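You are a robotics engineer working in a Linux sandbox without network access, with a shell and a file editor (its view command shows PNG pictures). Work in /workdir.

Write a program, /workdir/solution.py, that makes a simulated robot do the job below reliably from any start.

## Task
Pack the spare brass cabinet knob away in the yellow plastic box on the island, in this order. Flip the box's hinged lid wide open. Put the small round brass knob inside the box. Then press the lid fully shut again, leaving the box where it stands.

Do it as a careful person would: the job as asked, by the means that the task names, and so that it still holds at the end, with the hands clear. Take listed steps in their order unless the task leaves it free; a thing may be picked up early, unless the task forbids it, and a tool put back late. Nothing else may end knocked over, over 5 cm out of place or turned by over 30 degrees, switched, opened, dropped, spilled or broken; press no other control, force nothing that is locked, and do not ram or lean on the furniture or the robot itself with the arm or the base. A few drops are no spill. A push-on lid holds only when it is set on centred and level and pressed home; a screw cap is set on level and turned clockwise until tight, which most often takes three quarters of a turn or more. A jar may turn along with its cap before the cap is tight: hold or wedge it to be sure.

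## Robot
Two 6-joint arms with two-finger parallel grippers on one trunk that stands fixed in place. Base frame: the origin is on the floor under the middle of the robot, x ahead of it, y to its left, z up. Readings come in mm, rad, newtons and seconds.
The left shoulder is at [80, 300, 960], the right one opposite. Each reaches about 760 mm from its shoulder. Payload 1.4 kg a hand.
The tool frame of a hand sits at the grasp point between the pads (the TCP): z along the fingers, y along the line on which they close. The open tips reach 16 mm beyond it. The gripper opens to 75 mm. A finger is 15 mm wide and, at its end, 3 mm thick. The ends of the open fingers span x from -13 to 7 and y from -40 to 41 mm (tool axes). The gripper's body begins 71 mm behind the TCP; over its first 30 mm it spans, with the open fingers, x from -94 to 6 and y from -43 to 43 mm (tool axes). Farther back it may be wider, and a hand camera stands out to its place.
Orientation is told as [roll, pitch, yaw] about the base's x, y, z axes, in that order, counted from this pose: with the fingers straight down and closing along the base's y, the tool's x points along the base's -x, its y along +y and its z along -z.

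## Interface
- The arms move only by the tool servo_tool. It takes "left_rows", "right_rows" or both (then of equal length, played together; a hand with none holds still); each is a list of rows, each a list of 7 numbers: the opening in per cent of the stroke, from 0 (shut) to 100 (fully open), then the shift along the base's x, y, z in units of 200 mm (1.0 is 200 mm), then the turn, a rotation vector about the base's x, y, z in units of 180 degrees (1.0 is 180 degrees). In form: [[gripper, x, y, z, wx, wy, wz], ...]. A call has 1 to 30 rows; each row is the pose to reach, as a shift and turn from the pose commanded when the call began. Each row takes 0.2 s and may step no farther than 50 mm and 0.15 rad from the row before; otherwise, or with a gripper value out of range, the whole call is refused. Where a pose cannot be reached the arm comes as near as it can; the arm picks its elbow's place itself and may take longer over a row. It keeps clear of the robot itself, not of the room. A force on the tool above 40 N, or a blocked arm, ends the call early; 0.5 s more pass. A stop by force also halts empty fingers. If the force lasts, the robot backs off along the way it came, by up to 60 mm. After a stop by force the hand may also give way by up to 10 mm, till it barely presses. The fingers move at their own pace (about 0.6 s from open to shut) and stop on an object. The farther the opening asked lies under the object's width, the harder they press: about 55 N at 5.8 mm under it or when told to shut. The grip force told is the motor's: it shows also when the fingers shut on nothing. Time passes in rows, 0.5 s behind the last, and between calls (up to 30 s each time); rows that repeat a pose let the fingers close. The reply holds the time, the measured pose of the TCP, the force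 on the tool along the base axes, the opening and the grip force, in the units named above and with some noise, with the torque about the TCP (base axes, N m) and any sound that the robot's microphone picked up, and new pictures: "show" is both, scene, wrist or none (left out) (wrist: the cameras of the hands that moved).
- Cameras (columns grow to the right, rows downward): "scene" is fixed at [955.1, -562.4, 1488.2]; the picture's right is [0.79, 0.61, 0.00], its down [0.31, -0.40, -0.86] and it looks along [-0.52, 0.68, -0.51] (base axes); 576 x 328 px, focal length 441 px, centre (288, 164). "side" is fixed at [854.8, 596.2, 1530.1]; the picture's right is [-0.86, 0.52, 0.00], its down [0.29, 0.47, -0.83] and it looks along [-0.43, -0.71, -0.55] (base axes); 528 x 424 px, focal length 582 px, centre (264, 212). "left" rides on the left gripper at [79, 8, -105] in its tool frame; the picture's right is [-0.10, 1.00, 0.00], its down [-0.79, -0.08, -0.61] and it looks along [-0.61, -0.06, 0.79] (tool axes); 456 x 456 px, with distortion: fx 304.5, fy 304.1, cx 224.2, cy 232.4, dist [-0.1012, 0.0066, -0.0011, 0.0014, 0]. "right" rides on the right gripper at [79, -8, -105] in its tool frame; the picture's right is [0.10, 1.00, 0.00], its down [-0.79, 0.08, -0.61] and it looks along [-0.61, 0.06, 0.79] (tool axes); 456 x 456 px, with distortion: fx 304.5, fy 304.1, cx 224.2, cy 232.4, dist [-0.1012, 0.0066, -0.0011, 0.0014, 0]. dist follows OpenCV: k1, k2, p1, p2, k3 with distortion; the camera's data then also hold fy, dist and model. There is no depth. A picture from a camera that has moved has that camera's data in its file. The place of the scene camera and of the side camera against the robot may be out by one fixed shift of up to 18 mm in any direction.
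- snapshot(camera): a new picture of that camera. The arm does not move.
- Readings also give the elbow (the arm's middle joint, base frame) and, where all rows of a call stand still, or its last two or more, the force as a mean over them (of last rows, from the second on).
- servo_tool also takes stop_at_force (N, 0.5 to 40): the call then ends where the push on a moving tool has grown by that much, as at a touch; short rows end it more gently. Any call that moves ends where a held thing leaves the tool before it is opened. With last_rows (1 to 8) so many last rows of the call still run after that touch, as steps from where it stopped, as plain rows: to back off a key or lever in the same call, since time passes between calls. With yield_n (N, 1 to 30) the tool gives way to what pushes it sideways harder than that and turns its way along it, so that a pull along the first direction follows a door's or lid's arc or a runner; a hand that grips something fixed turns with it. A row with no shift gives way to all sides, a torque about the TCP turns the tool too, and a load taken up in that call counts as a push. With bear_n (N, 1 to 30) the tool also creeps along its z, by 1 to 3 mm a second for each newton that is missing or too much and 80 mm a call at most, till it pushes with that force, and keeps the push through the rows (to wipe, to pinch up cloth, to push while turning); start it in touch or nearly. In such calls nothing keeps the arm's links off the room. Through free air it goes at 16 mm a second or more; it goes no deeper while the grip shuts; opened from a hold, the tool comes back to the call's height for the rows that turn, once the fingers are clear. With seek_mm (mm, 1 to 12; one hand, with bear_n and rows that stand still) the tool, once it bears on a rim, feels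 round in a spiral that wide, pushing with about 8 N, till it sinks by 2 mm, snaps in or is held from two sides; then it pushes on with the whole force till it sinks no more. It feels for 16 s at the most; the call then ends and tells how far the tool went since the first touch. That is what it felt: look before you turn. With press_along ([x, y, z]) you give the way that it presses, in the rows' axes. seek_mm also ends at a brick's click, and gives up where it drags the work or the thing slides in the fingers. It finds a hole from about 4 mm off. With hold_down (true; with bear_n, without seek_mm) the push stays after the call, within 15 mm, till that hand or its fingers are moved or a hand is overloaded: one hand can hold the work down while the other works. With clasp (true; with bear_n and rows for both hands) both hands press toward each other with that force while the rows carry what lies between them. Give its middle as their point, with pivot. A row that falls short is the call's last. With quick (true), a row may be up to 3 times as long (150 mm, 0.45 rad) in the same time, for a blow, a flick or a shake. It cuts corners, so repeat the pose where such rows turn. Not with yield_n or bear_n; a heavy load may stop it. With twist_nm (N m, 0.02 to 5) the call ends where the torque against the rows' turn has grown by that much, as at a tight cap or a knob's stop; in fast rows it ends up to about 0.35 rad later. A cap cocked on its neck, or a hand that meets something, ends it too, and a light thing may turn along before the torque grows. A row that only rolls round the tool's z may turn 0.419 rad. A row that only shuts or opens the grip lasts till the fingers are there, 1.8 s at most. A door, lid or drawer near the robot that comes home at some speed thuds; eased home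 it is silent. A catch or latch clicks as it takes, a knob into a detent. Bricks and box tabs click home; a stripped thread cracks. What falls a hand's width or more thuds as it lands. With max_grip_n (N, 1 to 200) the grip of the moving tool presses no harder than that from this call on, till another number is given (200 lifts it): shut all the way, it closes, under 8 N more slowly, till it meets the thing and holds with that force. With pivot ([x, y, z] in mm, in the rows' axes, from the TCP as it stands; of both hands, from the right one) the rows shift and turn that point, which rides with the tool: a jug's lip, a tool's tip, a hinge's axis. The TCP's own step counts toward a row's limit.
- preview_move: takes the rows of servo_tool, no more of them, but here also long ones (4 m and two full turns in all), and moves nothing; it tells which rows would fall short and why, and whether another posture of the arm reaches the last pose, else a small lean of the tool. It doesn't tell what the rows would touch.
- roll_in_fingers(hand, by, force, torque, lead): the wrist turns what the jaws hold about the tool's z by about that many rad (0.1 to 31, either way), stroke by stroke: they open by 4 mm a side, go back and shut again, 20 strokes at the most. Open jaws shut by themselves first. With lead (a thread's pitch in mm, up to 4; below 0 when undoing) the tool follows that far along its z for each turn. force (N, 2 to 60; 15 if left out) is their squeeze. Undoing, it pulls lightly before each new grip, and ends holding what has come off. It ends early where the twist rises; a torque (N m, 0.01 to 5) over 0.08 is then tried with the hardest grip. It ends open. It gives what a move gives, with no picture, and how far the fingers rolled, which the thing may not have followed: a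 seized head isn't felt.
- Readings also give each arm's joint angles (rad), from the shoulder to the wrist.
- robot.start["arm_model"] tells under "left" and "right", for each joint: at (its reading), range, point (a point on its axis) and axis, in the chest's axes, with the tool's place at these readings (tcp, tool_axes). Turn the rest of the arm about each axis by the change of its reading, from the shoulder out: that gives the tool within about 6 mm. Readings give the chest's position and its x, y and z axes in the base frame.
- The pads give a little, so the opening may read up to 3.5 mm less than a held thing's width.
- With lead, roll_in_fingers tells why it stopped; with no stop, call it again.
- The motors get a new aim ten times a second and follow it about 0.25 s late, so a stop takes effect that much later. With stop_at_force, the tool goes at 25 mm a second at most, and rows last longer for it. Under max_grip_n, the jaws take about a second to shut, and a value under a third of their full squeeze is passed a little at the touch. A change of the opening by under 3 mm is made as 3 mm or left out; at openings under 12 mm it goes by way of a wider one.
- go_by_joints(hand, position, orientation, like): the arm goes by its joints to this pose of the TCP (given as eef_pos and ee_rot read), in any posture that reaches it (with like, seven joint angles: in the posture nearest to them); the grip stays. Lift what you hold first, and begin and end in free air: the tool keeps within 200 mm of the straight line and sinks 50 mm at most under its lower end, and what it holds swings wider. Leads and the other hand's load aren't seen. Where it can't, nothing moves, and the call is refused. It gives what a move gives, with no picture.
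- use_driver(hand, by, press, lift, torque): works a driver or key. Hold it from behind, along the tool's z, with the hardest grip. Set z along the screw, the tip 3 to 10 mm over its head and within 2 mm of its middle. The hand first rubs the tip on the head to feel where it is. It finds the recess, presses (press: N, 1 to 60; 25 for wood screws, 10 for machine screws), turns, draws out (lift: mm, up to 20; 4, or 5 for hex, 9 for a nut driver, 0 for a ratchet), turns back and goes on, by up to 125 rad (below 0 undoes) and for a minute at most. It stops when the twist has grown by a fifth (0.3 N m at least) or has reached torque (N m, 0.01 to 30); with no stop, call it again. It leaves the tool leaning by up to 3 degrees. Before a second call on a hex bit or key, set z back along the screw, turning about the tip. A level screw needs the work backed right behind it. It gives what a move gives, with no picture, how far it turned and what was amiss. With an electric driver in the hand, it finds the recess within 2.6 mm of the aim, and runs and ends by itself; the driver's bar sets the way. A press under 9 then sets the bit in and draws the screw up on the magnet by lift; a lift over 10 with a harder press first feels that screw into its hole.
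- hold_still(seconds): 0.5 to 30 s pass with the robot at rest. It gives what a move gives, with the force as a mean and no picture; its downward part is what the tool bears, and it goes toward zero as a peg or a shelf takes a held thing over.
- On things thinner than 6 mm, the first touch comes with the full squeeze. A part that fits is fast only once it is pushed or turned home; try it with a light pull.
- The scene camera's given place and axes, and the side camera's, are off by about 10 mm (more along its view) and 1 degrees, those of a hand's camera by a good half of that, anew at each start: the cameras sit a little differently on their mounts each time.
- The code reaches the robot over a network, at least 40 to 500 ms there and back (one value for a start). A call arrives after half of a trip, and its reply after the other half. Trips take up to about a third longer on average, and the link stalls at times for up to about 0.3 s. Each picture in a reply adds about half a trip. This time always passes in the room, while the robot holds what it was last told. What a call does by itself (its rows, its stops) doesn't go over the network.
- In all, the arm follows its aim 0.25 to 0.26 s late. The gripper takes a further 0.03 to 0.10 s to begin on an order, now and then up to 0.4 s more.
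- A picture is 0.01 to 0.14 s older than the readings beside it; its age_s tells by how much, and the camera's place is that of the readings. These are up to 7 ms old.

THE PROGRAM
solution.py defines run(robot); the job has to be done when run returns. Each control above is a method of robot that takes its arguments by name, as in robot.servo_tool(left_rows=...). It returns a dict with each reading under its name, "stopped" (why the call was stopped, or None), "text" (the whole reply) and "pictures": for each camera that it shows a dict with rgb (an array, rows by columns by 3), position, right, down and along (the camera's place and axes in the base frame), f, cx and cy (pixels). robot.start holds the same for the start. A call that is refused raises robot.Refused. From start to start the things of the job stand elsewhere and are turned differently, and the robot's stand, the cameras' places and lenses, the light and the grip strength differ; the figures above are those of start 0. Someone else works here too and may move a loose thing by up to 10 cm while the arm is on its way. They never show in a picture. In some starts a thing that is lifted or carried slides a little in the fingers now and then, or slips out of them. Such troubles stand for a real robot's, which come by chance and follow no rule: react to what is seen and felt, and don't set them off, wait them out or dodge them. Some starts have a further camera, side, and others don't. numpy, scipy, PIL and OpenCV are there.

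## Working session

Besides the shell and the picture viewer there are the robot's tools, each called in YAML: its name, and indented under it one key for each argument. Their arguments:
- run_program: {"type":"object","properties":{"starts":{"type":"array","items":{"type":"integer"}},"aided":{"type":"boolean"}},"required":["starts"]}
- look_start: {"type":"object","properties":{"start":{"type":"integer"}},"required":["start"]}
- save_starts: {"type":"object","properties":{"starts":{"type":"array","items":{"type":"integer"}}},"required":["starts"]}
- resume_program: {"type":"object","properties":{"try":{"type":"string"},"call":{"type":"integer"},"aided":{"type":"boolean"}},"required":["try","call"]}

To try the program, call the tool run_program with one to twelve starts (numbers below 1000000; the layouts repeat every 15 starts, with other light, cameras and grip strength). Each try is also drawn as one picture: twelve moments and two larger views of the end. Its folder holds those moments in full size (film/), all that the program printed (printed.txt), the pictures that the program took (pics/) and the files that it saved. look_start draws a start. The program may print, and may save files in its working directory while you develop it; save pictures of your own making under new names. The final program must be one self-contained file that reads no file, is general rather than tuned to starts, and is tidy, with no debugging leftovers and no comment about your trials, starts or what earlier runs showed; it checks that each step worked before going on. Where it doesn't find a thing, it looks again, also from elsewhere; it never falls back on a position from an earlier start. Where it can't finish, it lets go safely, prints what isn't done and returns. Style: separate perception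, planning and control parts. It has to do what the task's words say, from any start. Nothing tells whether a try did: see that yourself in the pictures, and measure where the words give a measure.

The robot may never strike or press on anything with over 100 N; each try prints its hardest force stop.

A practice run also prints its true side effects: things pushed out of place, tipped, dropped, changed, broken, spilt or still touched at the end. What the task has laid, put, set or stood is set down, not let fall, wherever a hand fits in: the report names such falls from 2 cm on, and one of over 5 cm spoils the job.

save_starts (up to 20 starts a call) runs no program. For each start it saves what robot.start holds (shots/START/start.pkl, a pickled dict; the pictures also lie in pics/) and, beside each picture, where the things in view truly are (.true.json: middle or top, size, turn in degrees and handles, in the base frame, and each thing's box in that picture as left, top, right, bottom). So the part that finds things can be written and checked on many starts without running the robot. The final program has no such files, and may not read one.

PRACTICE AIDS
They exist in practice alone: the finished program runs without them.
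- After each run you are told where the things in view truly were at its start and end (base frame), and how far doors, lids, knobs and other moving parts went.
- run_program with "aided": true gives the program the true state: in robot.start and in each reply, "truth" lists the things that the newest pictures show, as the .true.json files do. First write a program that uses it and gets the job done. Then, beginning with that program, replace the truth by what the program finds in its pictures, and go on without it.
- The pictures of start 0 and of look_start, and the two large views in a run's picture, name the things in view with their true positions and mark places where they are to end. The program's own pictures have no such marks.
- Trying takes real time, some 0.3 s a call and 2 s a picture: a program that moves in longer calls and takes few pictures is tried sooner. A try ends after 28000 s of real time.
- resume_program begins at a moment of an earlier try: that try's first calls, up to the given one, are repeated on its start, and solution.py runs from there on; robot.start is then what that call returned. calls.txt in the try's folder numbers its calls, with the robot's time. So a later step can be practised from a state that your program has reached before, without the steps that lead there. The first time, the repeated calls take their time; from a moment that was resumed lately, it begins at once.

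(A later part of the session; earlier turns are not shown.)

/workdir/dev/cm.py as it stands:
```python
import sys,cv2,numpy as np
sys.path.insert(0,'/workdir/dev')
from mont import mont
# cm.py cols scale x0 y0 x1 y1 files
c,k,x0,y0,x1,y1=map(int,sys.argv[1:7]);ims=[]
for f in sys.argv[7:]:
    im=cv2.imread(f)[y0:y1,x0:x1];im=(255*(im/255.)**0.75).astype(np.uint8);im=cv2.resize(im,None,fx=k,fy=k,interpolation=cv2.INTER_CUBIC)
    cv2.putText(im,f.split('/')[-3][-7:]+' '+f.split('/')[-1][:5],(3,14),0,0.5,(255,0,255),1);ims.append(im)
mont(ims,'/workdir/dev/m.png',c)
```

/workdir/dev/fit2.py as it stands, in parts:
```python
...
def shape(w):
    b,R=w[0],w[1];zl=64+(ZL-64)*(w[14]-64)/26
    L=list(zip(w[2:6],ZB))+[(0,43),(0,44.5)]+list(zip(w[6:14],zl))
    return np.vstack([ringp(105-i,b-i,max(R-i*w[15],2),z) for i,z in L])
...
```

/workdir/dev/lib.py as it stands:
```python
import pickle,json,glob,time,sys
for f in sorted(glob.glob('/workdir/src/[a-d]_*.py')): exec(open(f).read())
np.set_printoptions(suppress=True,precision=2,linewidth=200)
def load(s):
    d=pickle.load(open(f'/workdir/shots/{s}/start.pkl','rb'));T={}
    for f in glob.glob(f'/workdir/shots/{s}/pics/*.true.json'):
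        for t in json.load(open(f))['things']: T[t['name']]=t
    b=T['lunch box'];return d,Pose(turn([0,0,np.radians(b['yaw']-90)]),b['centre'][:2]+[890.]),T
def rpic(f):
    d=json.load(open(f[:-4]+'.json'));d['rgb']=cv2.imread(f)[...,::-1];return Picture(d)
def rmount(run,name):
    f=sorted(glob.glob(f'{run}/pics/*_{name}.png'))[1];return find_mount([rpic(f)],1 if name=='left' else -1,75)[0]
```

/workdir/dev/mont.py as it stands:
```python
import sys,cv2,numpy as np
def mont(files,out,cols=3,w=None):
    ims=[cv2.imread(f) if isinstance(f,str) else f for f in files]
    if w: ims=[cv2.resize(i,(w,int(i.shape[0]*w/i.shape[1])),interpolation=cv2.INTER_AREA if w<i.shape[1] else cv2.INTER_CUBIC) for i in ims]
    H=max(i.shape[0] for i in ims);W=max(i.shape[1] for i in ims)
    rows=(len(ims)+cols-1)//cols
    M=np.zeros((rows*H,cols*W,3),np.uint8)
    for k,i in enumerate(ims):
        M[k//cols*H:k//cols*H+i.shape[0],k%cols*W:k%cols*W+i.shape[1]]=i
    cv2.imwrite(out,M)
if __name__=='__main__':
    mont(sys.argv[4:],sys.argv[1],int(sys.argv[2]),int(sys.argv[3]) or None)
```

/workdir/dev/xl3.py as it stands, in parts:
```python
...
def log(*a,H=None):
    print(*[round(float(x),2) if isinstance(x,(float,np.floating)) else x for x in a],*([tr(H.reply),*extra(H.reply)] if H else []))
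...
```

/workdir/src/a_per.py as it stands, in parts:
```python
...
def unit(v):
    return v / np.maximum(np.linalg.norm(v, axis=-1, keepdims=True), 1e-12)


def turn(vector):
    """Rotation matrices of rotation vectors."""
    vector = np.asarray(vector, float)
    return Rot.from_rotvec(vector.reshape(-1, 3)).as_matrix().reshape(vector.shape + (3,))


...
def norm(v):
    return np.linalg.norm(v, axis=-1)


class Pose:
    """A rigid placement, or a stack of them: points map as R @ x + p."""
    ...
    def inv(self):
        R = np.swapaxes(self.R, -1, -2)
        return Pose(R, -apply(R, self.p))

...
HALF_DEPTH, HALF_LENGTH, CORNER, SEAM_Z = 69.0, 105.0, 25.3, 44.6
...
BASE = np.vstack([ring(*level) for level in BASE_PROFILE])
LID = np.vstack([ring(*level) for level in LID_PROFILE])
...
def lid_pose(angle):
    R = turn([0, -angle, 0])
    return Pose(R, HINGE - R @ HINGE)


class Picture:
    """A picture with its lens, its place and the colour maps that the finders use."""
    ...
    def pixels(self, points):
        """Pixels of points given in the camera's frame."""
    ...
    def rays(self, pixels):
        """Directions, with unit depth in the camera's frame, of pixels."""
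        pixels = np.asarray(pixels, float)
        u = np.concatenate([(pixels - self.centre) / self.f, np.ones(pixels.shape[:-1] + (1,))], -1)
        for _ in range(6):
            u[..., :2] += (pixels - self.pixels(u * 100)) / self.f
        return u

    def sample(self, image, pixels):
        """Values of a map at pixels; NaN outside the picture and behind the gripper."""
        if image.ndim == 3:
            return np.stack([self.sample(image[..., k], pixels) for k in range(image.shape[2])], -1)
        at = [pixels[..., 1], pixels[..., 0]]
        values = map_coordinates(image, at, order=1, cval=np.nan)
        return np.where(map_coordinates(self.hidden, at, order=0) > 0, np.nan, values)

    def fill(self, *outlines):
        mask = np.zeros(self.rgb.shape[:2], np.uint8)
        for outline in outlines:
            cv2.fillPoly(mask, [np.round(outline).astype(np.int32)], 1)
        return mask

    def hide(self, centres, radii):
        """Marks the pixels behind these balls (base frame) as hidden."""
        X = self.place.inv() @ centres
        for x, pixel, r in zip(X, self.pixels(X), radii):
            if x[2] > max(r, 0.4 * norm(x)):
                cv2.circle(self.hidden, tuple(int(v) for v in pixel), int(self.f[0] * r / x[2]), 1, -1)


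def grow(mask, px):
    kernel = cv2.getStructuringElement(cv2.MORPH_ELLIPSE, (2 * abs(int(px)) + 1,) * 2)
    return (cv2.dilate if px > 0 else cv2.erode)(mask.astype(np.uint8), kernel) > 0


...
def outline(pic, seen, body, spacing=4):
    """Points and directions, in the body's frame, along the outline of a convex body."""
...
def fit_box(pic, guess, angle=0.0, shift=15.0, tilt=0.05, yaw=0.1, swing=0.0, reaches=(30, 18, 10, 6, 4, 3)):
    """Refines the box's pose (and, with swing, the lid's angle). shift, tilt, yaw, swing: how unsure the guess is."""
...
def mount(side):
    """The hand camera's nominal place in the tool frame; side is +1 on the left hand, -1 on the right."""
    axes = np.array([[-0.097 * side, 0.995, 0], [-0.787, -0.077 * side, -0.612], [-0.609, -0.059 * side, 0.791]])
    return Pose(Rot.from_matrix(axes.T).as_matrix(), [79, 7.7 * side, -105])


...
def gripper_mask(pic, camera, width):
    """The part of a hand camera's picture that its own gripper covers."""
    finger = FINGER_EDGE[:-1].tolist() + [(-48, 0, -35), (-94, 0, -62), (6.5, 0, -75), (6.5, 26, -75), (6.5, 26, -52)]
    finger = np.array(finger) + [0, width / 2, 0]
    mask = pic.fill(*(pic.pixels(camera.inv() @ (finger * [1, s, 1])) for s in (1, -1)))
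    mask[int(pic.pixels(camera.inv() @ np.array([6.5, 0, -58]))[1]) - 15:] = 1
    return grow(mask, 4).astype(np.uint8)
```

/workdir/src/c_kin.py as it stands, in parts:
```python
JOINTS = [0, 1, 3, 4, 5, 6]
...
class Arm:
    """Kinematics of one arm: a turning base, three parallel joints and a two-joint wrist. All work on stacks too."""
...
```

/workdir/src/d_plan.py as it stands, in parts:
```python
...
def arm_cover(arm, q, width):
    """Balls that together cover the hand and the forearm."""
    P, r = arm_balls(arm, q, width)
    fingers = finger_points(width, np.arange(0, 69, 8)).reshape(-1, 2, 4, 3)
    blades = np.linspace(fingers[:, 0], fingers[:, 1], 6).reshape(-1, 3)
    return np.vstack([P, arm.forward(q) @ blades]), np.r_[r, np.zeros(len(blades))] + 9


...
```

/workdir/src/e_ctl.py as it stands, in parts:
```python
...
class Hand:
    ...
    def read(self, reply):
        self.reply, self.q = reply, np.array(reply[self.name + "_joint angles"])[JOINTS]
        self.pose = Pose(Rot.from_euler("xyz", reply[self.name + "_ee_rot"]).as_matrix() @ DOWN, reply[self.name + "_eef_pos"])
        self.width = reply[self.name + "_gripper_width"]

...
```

View /workdir/dev/m1.png

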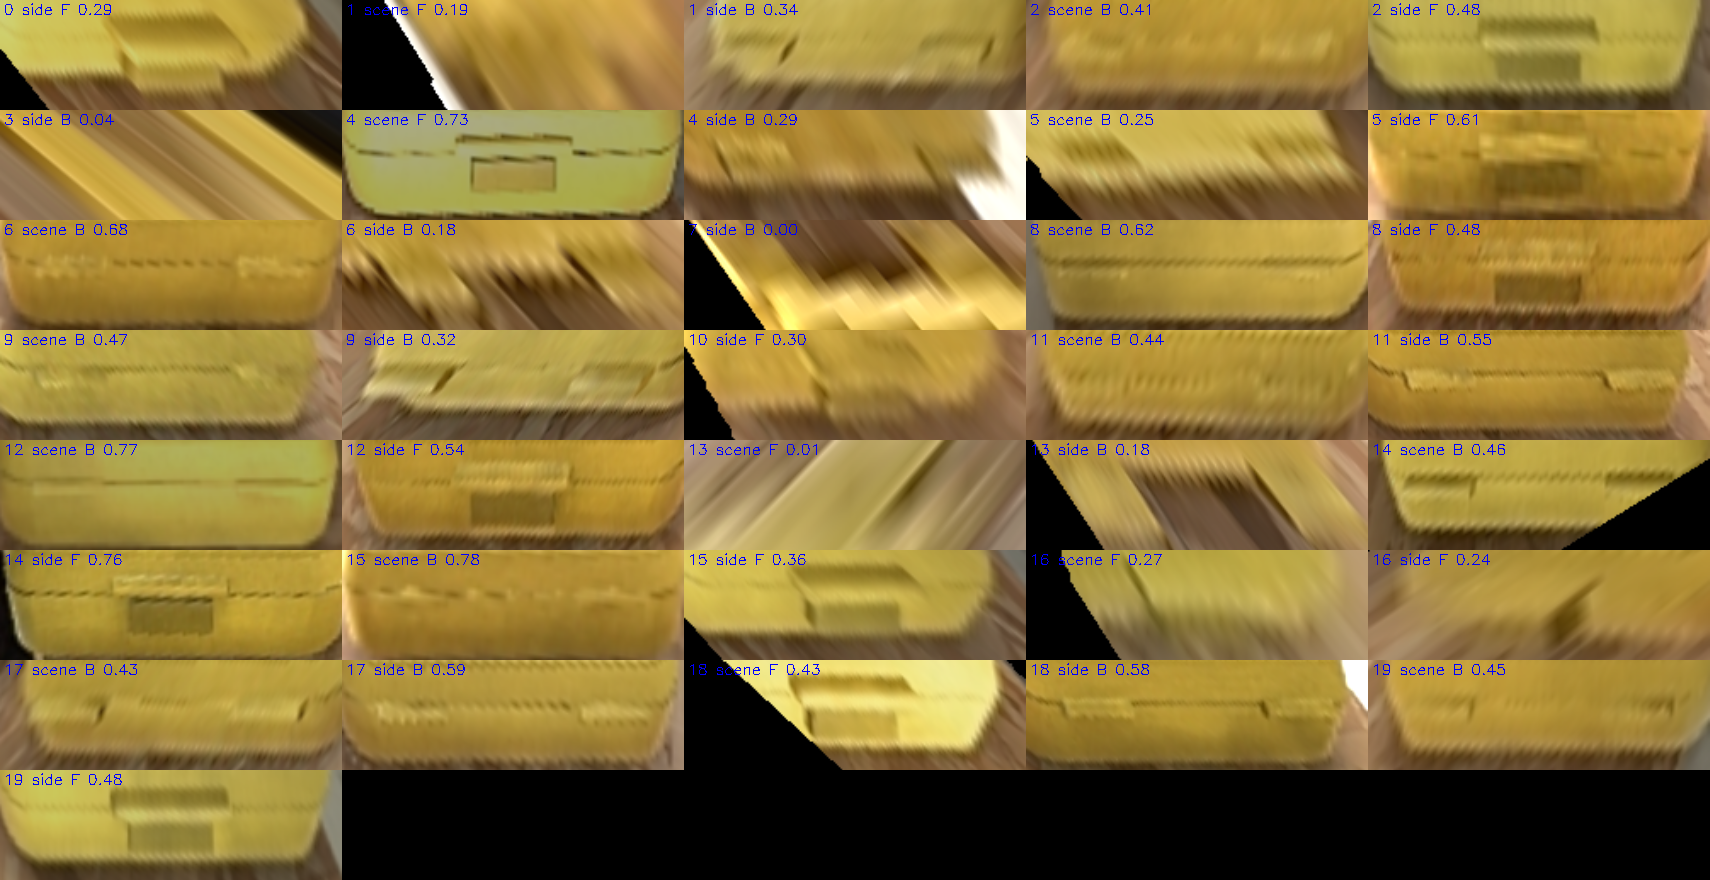

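View /workdir/dev/m.png

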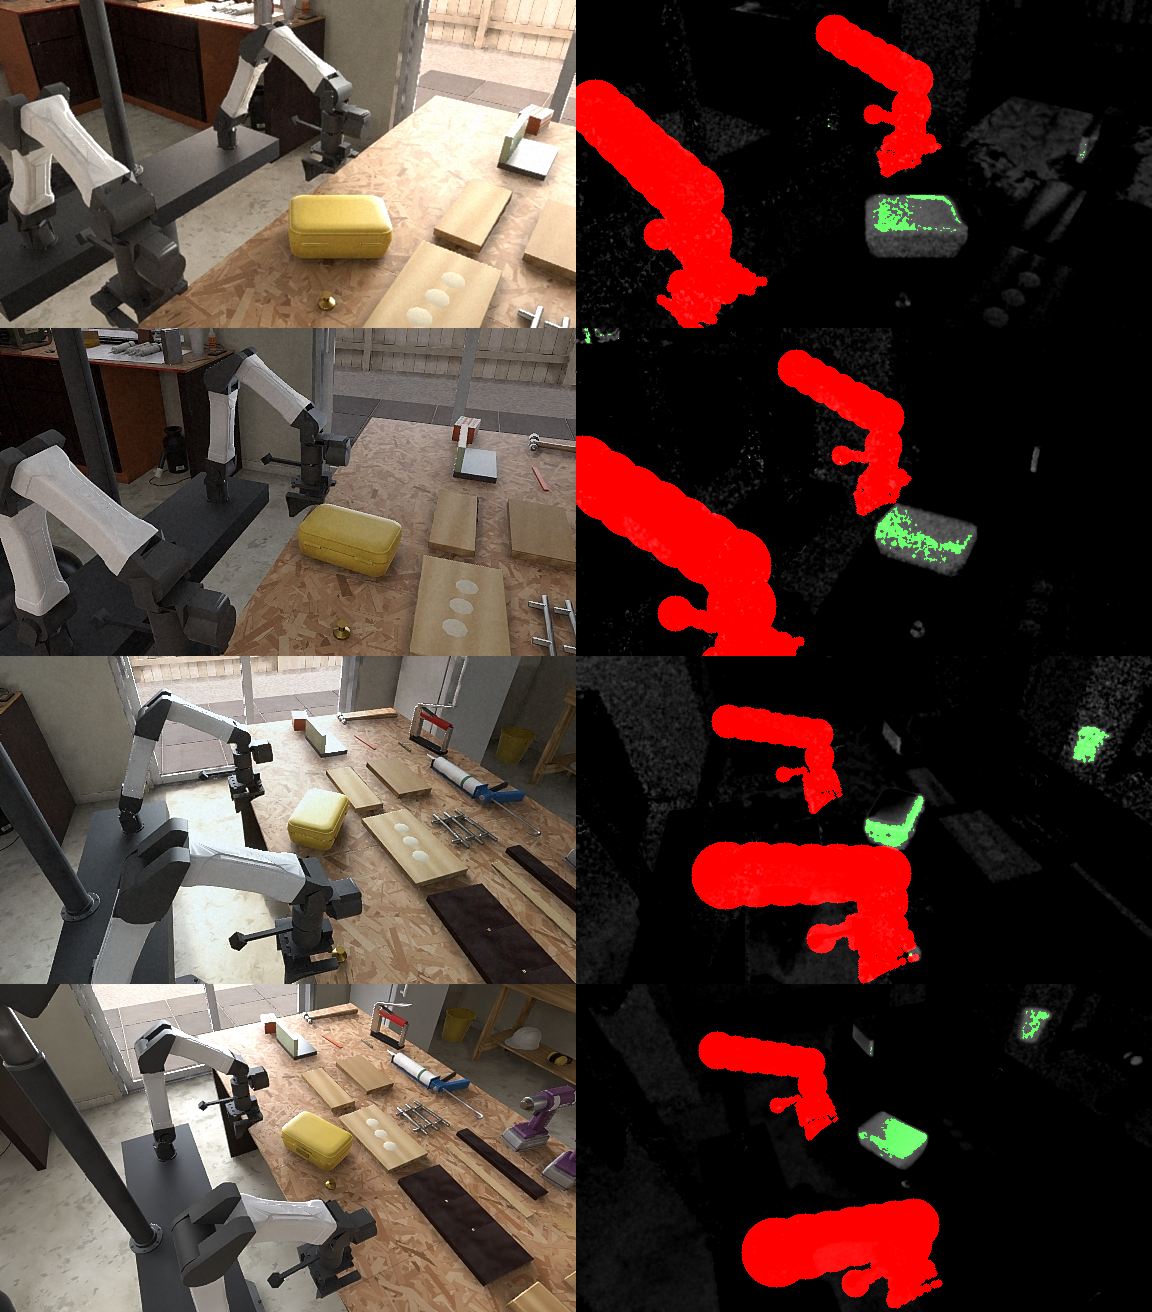

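```bash
cd /workdir && cat > src/b_find.py <<'EOF'


TABLE_Z = 890.0
AREA = (330, 800), (-560, 560)  # where on the island the things of the job are looked for
HALF_TURN = Pose(turn([0, 0, np.pi]))


def on_level(pic, pixels, z):
    """Where the rays through pixels meet a level plane."""
    d = pic.rays(pixels) @ pic.place.R.T
    return pic.place.p + d * ((z - pic.place.p[2]) / np.minimum(d[..., 2], -1e-3))[..., None]


def standing(x, y, yaw):
    return Pose(turn([0, 0, yaw]), [x, y, TABLE_Z])


def box_mask(pic, box, angle=0.0):
    """The pixels that the box covers."""
    seen = pic.place.inv() @ box
    bodies = [seen @ BASE, seen @ lid_pose(angle) @ LID]
    return pic.fill(*(cv2.convexHull(pic.pixels(X[X[:, 2] > 8]).astype(np.float32))[:, 0] for X in bodies if X[:, 2].max() > 20)) > 0


def yellow_patches(pic):
    """Yellow patches on the island that are large enough to be the box: their masks and rough places."""
    for level in (0.2, 0.13, 0.07):
        yellow = grow(grow((pic.yellow > level) & (pic.hidden == 0), -1), 2)
        _, labels, stats, centres = cv2.connectedComponentsWithStats(yellow.astype(np.uint8))
        for k in 1 + np.argsort(-stats[1:, cv2.CC_STAT_AREA])[:6]:
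            middle = on_level(pic, centres[k], TABLE_Z + 42)
            size = stats[k, cv2.CC_STAT_AREA] * (norm(middle - pic.place.p) / pic.f[0]) ** 2
            if 6000 < size < 90000 and all(low < v < high for v, (low, high) in zip(middle, AREA)):
                yield labels == k, middle


def search_box(pic, angle=0.0):
    """Finds the box anywhere on the island by its colour and outline. When it is shut, front and back may be swapped."""
    fits = []
    for patch, middle in yellow_patches(pic):
        def overlap(x):
            mask = box_mask(pic, standing(*x), angle) & (pic.hidden == 0)
            return (mask & patch).sum() / (mask | patch).sum()

        moves = np.vstack([np.zeros(3), np.eye(3), -np.eye(3)]) * [1, 1, 0.012]
        guesses = [np.r_[middle[:2], yaw] for yaw in np.radians(np.arange(0, 360 if angle > 0.3 else 180, 15))]
        for size, kept in ((40, 4), (40, 4), (25, 3), (25, 2), (15, 2), (10, 1), (6, 1), (3, 1)):
            guesses = [max(x + size * moves, key=overlap) for x in sorted(guesses, key=overlap)[-kept:]]
        if overlap(guesses[0]) > 0.5:
            near = dict() if norm(middle - pic.place.p) < 500 else dict(tilt=0.015, reaches=(10, 6, 4, 3, 3))
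            fit = fit_box(pic, standing(*guesses[0]), angle, **near)
            if fit and fit.support > 0.55:
                fits.append(fit)
                if fit.support > 0.8:
                    break
    return max(fits, key=lambda fit: fit.count * fit.support, default=None)


def patch_on(pic, body, x, ys, zs):
    """The logarithm of the colours on an upright patch of a body, rows by z and columns by y."""
    y, z = np.meshgrid(ys, zs)
    return np.log(pic.sample(pic.colour, pic.pixels(pic.place.inv() @ body @ np.stack([x + 0 * y, y, z], -1))) + 8)


def front_vote(pic, box):
    """Above zero if the pose has the box's front right, below if it is swapped: only the front has a catch plate."""
    eye = box.inv() @ pic.place.p - [0, 0, 30]
    facing = (abs(eye[0]) - HALF_DEPTH) / norm(eye - [np.sign(eye[0]) * HALF_DEPTH, 0, 0])
    colours = patch_on(pic, box, np.sign(eye[0]) * HALF_DEPTH, np.arange(-42, 43), np.arange(25, 35))
    if facing < 0.25 or np.isnan(colours).mean() > 0.2:
        return 0.0
    line = np.array([np.nanmean(column, 0) if np.isfinite(column).any() else np.full(3, np.nan) for column in np.swapaxes(colours, 0, 1)])
    edges = np.nan_to_num(np.array([line[k - 8:k - 1].mean(0) - line[k + 2:k + 9].mean(0) for k in range(12, 73)]))
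    contrast = max(norm(edges[k] - edges[k + 50]) - norm(edges[k] + edges[k + 50]) / 2 for k in range(11)) / 2
    weight = min(facing * pic.f[0] / norm(eye), 1.0)
    return np.sign(eye[0]) * weight * np.clip((contrast - 0.06) / 0.04, -1, 1), contrast, weight


# The knob's outline as (height, radius), standing on its head.
KNOB_PROFILE = [(0, 8), (2, 13.5), (4.5, 16), (6.5, 15.5), (23.5, 8.5), (26, 8.2)]
KNOB = np.array([(r * np.cos(a), r * np.sin(a), z) for z, r in KNOB_PROFILE for a in np.arange(32) * np.pi / 16])


def brassiness(pic):
    """How much yellower than the reddish browns of the wood each pixel is."""
    return -(pic.chroma[..., 1] + 1.3 * pic.chroma[..., 0])


def search_knob(pic, box, angle):
    """The likeliest places of the knob on the island, with their strength, best first."""
    xs, ys = (np.arange(low, high, 2.0) for low, high in AREA)
    places = np.stack(np.meshgrid(xs, ys, [TABLE_Z + 9], indexing="ij"), -1)[:, :, 0]
    X = pic.place.inv() @ places
    plan = pic.sample(np.where(grow(box_mask(pic, box, angle), 2), np.nan, brassiness(pic)), pic.pixels(X))
    seen = (np.isfinite(plan) & (X[..., 2] > 50)).astype(np.float32)
    plan = (np.nan_to_num(plan) * seen).astype(np.float32)

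    def mean(kernel, least):
        share = cv2.filter2D(seen, -1, kernel / kernel.sum())
        return np.where(share > least, cv2.filter2D(plan, -1, kernel / kernel.sum()) / np.maximum(share, 0.01), np.nan)

    u, v = np.meshgrid(*[np.arange(-44, 45, 2.0)] * 2)
    r, sector = np.hypot(u, v), np.round(np.arctan2(v, u) / (np.pi / 4)) % 8
    around = np.sort(np.nan_to_num([mean(1.0 * ((r > 28) & (r < 44) & (sector == k)), 0.4) for k in range(8)], nan=-9), 0)
    strength = np.nan_to_num(mean(1.0 * (r < 13), 0.6) - around[-2]) * (around[-4] > -9)
    peaks = np.argwhere((strength == cv2.dilate(strength, np.ones((31, 31)))) & (strength > 0.05))
    return sorted(((strength[i, j], places[i, j] - [0, 0, 9]) for i, j in peaks), key=lambda peak: -peak[0])
EOF
cat > dev/p1.py <<'EOF'
exec(open('/workdir/dev/lib.py').read())
for s in range(20):
    d,box,T=load(s);K=np.array(T['brass cabinet knob']['centre'],float)
    for cam in ('scene','side'):
        if cam not in d['pictures']: continue
        pic=Picture(d['pictures'][cam]);t=time.time()
        for n in ('left','right'):
            pic.hide(*arm_cover(Arm(d,n),np.array(d[n+'_joint angles'])[JOINTS],75))
        F=search_box(pic)
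        if not F: print(s,cam,'NONE');continue
        P=F.pose
        if P.R[:,0]@box.R[:,0]<0: P=P@Pose(turn([0,0,np.pi]))
        e=box.inv()@P;eye=P.inv()@pic.place.p;t1=time.time()
        k=search_knob(pic,P,0)
        print(s,cam,'%.2f'%F.support,F.count,e.p.round(),'%.1f %.1f'%(t1-t,time.time()-t1),'FB'[int(eye[0]<0)],np.round(front_vote(pic,P),2),' | ',*['%.2f:%d'%(a,norm((p-K)[:2])) for a,p in k[:3]])
EOF
python dev/p1.py
```

```text
0 scene 0.98 89 [ 15.   5. -29.] 0.3 0.2 B [0.33 0.02 0.34]  |  0.40:17 0.08:87 0.07:421
0 side 0.92 136 [  2.  -4. -14.] 0.3 0.2 F 0.0  |  0.48:20 0.06:279 0.06:449
1 scene 0.83 49 [-28.  22.  -2.] 0.8 0.2 F 0.0  |  0.35:37 0.08:322 0.06:377
1 side 0.93 83 [-2.  5.  6.] 0.3 0.2 B [0.13 0.02 0.14]  |  0.42:4 0.05:148
2 scene 0.88 74 [-29.   5. -28.] 0.3 0.1 B [0.15 0.02 0.16]  |  0.44:41 0.20:327 0.08:298
2 side 1.00 91 [-3.  7. -8.] 0.3 0.1 F [0.2  0.37 0.2 ]  |  0.45:10 0.09:251 0.08:476
3 scene 0.92 78 [  2. -13. -10.] 0.3 0.1 B [-0.12  0.07  0.33]  |  0.41:22 0.06:613 0.05:682
3 side 0.83 78 [-13.   6. -13.] 0.3 0.1 B 0.0  |  0.37:15 0.15:567 0.08:275
4 scene 0.99 93 [-25.  14. -21.] 0.2 0.1 F [0.34 0.27 0.34]  |  0.41:19 0.09:240 0.07:240
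4 side 0.86 86 [ -6.  12. -10.] 0.3 0.1 B 0.0  |  0.43:12 0.09:302 0.08:597
5 scene 0.97 63 [-6. -6.  5.] 0.3 0.2 B 0.0  |  0.35:5
5 side 0.82 69 [ -4. -11.  -1.] 0.4 0.2 F [0.25 0.2  0.25]  |  0.43:10 0.13:310 0.12:270
6 scene 0.78 72 [  5.   5. -21.] 0.9 0.2 B [0.15 0.04 0.3 ]  |  0.44:12 0.17:716
6 side 0.95 88 [  5. -13.  -9.] 0.3 0.1 B 0.0  |  0.31:26 0.06:226 0.06:191
7 scene 0.69 41 [-7. 15.  8.] 0.6 0.1 B 0.0  |  0.40:10 0.08:267
7 side 0.75 76 [ 6. -4. -7.] 1.0 0.2 B 0.0  |  0.41:21 0.15:426 0.07:90
8 scene 0.99 94 [  8. -25.   3.] 0.3 0.2 B [0.28 0.02 0.28]  |  0.41:29 0.06:378 0.06:356
8 side 0.94 95 [-9. -3. -4.] 0.3 0.2 F [0.22 0.46 0.22]  |  0.45:8 0.11:191 0.08:603
9 scene 0.97 97 [ -5.   4. -11.] 0.3 0.2 B [0.21 0.01 0.21]  |  0.38:25 0.11:163 0.07:249
9 side 0.96 122 [-24.  -0.  -2.] 0.3 0.2 B [0.01 0.06 0.16]  |  0.42:30 0.14:473 0.07:530
10 scene 0.78 47 [-16.  -4. -12.] 0.8 0.2 F [0.17 0.58 0.17]  |  0.39:6 0.09:328 0.09:392
10 side 0.96 68 [ -4. -15.  -4.] 0.3 0.2 F 0.0  |  0.45:17 0.19:422 0.10:492
11 scene 0.95 62 [26.  7. -8.] 0.3 0.2 B [0.11 0.03 0.14]  |  0.40:24 0.08:183 0.08:262
11 side 0.81 86 [ 17.   4. -21.] 0.3 0.2 B [0.19 0.03 0.28]  |  0.40:5 0.07:558 0.06:801
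12 scene 1.00 90 [11. -1.  5.] 0.3 0.2 B [0.34 0.02 0.34]  |  0.35:15 0.11:537 0.11:564
12 side 0.96 107 [  2.   3. -10.] 0.3 0.2 F [0.28 0.27 0.28]  |  0.46:8 0.05:576 0.05:764
13 scene 0.94 59 [  7.   7. -13.] 0.3 0.2 F 0.0  |  0.33:15 0.08:254 0.07:436
13 side 0.75 80 [ 11.  -1. -21.] 0.9 0.2 B 0.0  |  0.43:27
14 scene 0.95 90 [-18.  -3.  -0.] 0.3 0.2 B [0.21 0.   0.21]  |  0.46:22 0.18:513
14 side 0.90 93 [2. 8. 7.] 0.3 0.2 F [0.39 0.38 0.39]  |  0.44:6 0.15:346 0.14:328
15 scene 0.76 53 [ -5. -14. -25.] 0.9 0.2 B [0.27 0.   0.27]  |  0.36:35 0.12:117 0.08:324
15 side 0.98 121 [ -2.  16. -28.] 0.3 0.2 F [0.2 0.3 0.2]  |  0.47:25 0.07:275
16 scene 0.96 45 [23.  6. -8.] 0.3 0.2 F 0.0  |  0.39:25 0.08:319 0.06:263
16 side 0.79 65 [ 13.  -3. -14.] 1.0 0.2 F 0.0  |  0.44:19 0.09:547 0.07:803
17 scene 1.00 83 [ 13.  11. -21.] 0.3 0.1 B [0.17 0.01 0.17]  |  0.39:27 0.21:331 0.15:798
17 side 1.00 84 [19. -2. -2.] 0.3 0.2 B [0.22 0.02 0.24]  |  0.43:14 0.21:809 0.05:317
18 scene 0.93 81 [ 12.  -2. -16.] 0.3 0.2 F [0.2  0.44 0.2 ]  |  0.45:28 0.07:296 0.05:410
18 side 0.87 85 [ 1. 13. -7.] 0.3 0.2 B [-0.29  0.1   0.31]  |  0.42:9 0.08:562 0.08:592
19 scene 0.95 79 [ -7. -19. -15.] 0.3 0.2 B [0.12 0.03 0.17]  |  0.38:16 0.08:256 0.07:300
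19 side 1.00 122 [ 3. -2. -7.] 0.3 0.2 F [0.26 0.39 0.26]  |  0.43:10 0.09:339 0.06:314
```

```bash
cd /workdir && for r in runs/045_* runs/046_*; do ls $r/pics/*.png | tail -1; done > /tmp/l.txt; cat runs/046_start11/calls.txt | grep -n snapshot | tail -12; ls runs/046_start11/pics/*.png | tail -14; python dev/cm.py 4 1 0 0 456 400 $(cat /tmp/l.txt)
```

```text
25:25 39.1 s snapshot
30:30 52.0 s snapshot
31:31 52.3 s snapshot
37:37 59.9 s snapshot
43:43 67.4 s snapshot
49:49 75.1 s snapshot
54:54 87.5 s snapshot
55:55 87.8 s snapshot
59:59 92.3 s snapshot
65:65 99.9 s snapshot
71:71 107.6 s snapshot
76:76 120.5 s snapshot
runs/046_start11/pics/016_left.png
runs/046_start11/pics/024_left.png
runs/046_start11/pics/031_left.png
runs/046_start11/pics/038_left.png
runs/046_start11/pics/039_left.png
runs/046_start11/pics/046_left.png
runs/046_start11/pics/053_left.png
runs/046_start11/pics/061_left.png
runs/046_start11/pics/067_left.png
runs/046_start11/pics/069_left.png
runs/046_start11/pics/073_left.png
runs/046_start11/pics/081_left.png
runs/046_start11/pics/088_left.png
runs/046_start11/pics/094_left.png
```

View /workdir/dev/m.png

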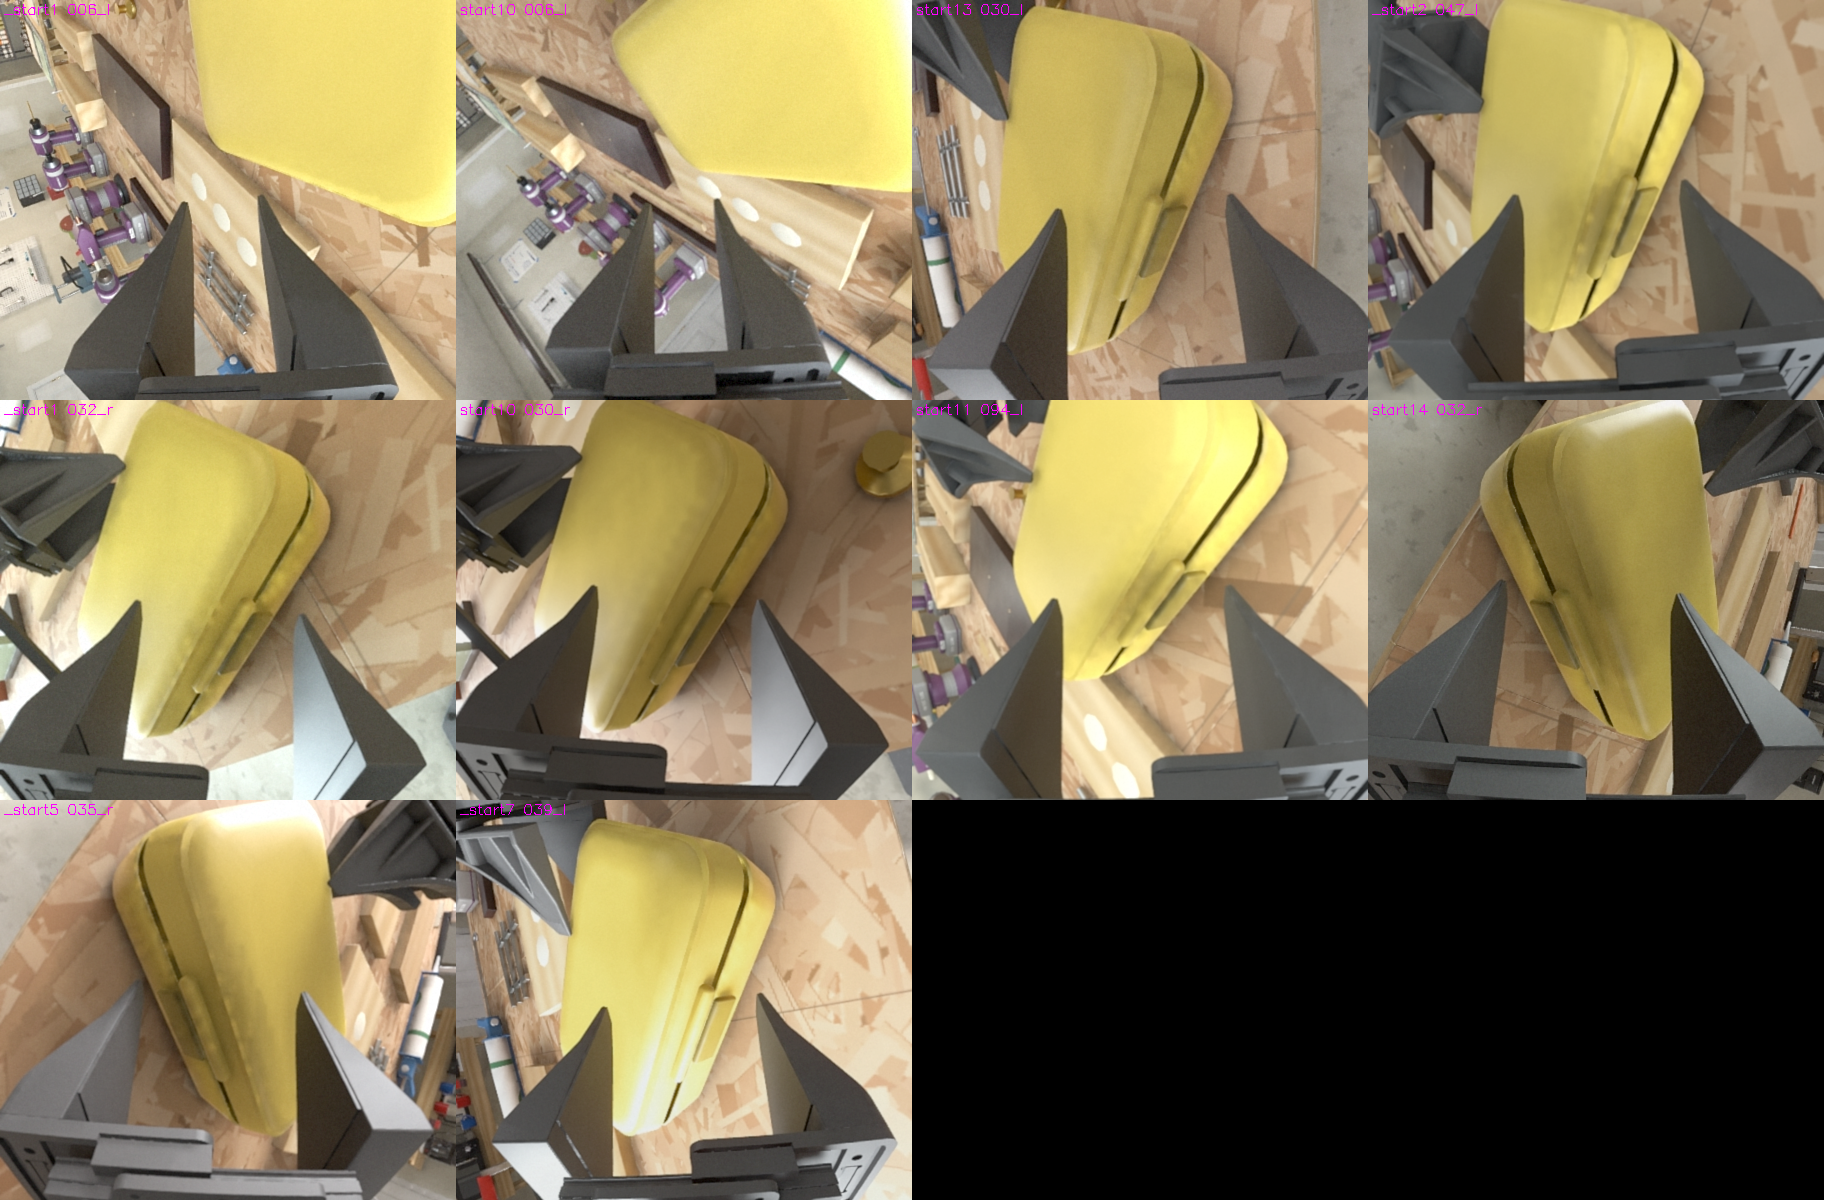

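```bash
cd /workdir && python - <<'EOF'
import re
s=open('src/b_find.py').read()
a=s.index('def front_vote');b=s.index("# The knob's outline")
s=s[:a]+'''def facing(pic, box, side):
    """How squarely a camera sees the box's front (side 1) or back (side -1), and how many pixels a millimetre there spans."""
    eye = box.inv() @ pic.place.p - [side * HALF_DEPTH, 0, 35]
    return side * unit(eye)[0], pic.f[0] / norm(eye)


def front_vote(pic, box):
    """Above zero if the pose has the box's front right, below if it is swapped: only the front has a catch plate."""
    side = np.sign((box.inv() @ pic.place.p)[0])
    square, scale = facing(pic, box, side)
    line = patch_on(pic, box, side * HALF_DEPTH, np.arange(-42, 43), np.arange(25, 35)).mean(0)
    edges = np.array([line[k - 8:k - 1].mean(0) - line[k + 2:k + 9].mean(0) for k in range(12, 73)])
    if square < 0.25 or np.isnan(edges).any():
        return 0.0
    contrast = max(norm(edges[k] - edges[k + 50]) - norm(edges[k] + edges[k + 50]) / 2 for k in range(11)) / 2
    return side * min(square * scale, 1.0) * np.clip((contrast - 0.14) / 0.07, -1, 1)


def gap_width(pic, box):
    """The width of the dark gap between lid and base beside the lip, or None where it can't be seen well."""
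    square, scale = facing(pic, box, 1)
    light = np.exp(patch_on(pic, box, HALF_DEPTH, np.r_[-78:-44, 45:79], np.arange(35, 60, 0.5))[..., :2].mean(-1))
    light = light[:, np.isfinite(light).all(0)]
    if square < 0.25 or square * scale < 0.4 or light.shape[1] < 15:
        return None
    closed = cv2.morphologyEx(light, cv2.MORPH_CLOSE, np.ones((21, 1), np.uint8))
    return float(np.median(np.maximum(0.95 - light / closed, 0).sum(0)) * 0.5)


'''+s[b:]
open('src/b_find.py','w').write(s)
EOF
cat > dev/p3.py <<'EOF'
exec(open('/workdir/dev/lib.py').read())
for run in sorted(glob.glob('runs/046_*')+glob.glob('runs/045_*')):
    s=int(run.split('start')[1]);d,box,T=load(s);M={};out=[]
    for f in sorted(glob.glob(run+'/pics/*.png'))[6:]:
        n=f[:-4].split('_')[-1]
        if n not in('left','right'): continue
        if n not in M: M[n]=rmount(run,n)
        pic=rpic(f);pic.place=pic.place@mount(1 if n=='left' else -1).inv()@M[n];pic.hidden=gripper_mask(pic,M[n],75)
        F=fit_box(pic,box)
        if not F: out.append('none');continue
        g=gap_width(pic,F.pose)
        out.append('%s(%.2f %.2f v%.1f)'%('-' if g is None else '%.1f'%g,F.support,facing(pic,F.pose,1)[0],front_vote(pic,F.pose)))
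    print(run,*out)
EOF
python dev/p3.py
```

```text
runs/045_start1 -(0.97 -0.23 v0.0)
runs/045_start10 -(0.97 -0.07 v0.0)
runs/045_start13 -(0.82 -0.13 v0.0) 0.1(0.95 0.48 v0.7) 0.1(0.87 0.36 v0.0) 0.2(0.86 0.30 v0.0) 2.8(0.90 0.47 v0.8)
runs/045_start2 -(0.86 -0.59 v0.0) 0.1(0.88 0.34 v0.0) 0.3(0.92 0.37 v0.0) 0.1(0.85 0.32 v0.0) 0.2(0.84 0.32 v0.0) 0.1(0.85 0.32 v0.0) 3.7(0.90 0.47 v0.8)
runs/046_start1 -(0.99 -0.16 v0.0) 0.1(0.80 0.43 v0.6) 0.2(0.78 0.32 v0.0) 0.3(0.80 0.27 v0.0) 2.1(0.81 0.44 v0.7)
runs/046_start10 -(0.96 -0.09 v0.0) 0.1(0.95 0.45 v0.7) 0.1(0.83 0.34 v0.0) 0.2(0.83 0.28 v0.0) 1.9(0.86 0.46 v0.7)
runs/046_start11 -(0.74 -0.65 v0.1) 0.0(0.97 0.35 v0.4) 0.1(0.85 0.28 v0.0) -(0.84 0.24 v0.0) 0.1(0.96 0.39 v0.6) 0.1(0.95 0.39 v0.6) 0.0(0.83 0.29 v0.5) -(0.80 0.25 v0.0) -(0.85 0.23 v0.0) 0.1(0.95 0.38 v0.6) 0.2(0.95 0.38 v0.6) 0.0(0.85 0.29 v0.5) -(0.85 0.23 v0.0) -(0.84 0.23 v0.0) 3.0(0.91 0.40 v0.7)
runs/046_start14 -(0.72 -0.48 v0.0) 0.3(0.68 0.51 v0.8) 0.6(0.68 0.38 v0.0) 0.5(0.64 0.34 v0.0) 2.7(0.73 0.46 v0.8)
runs/046_start5 -(0.77 -0.42 v0.0) 0.4(0.73 0.50 v0.7) 0.5(0.79 0.40 v0.0) 0.4(0.73 0.35 v0.0) 2.2(0.79 0.49 v0.8)
runs/046_start7 -(0.63 -0.15 v0.0) 0.0(0.90 0.49 v0.7) 0.2(0.93 0.40 v0.0) 0.9(0.87 0.34 v0.0) 0.8(0.84 0.34 v0.0) 2.6(0.95 0.50 v0.8)
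```

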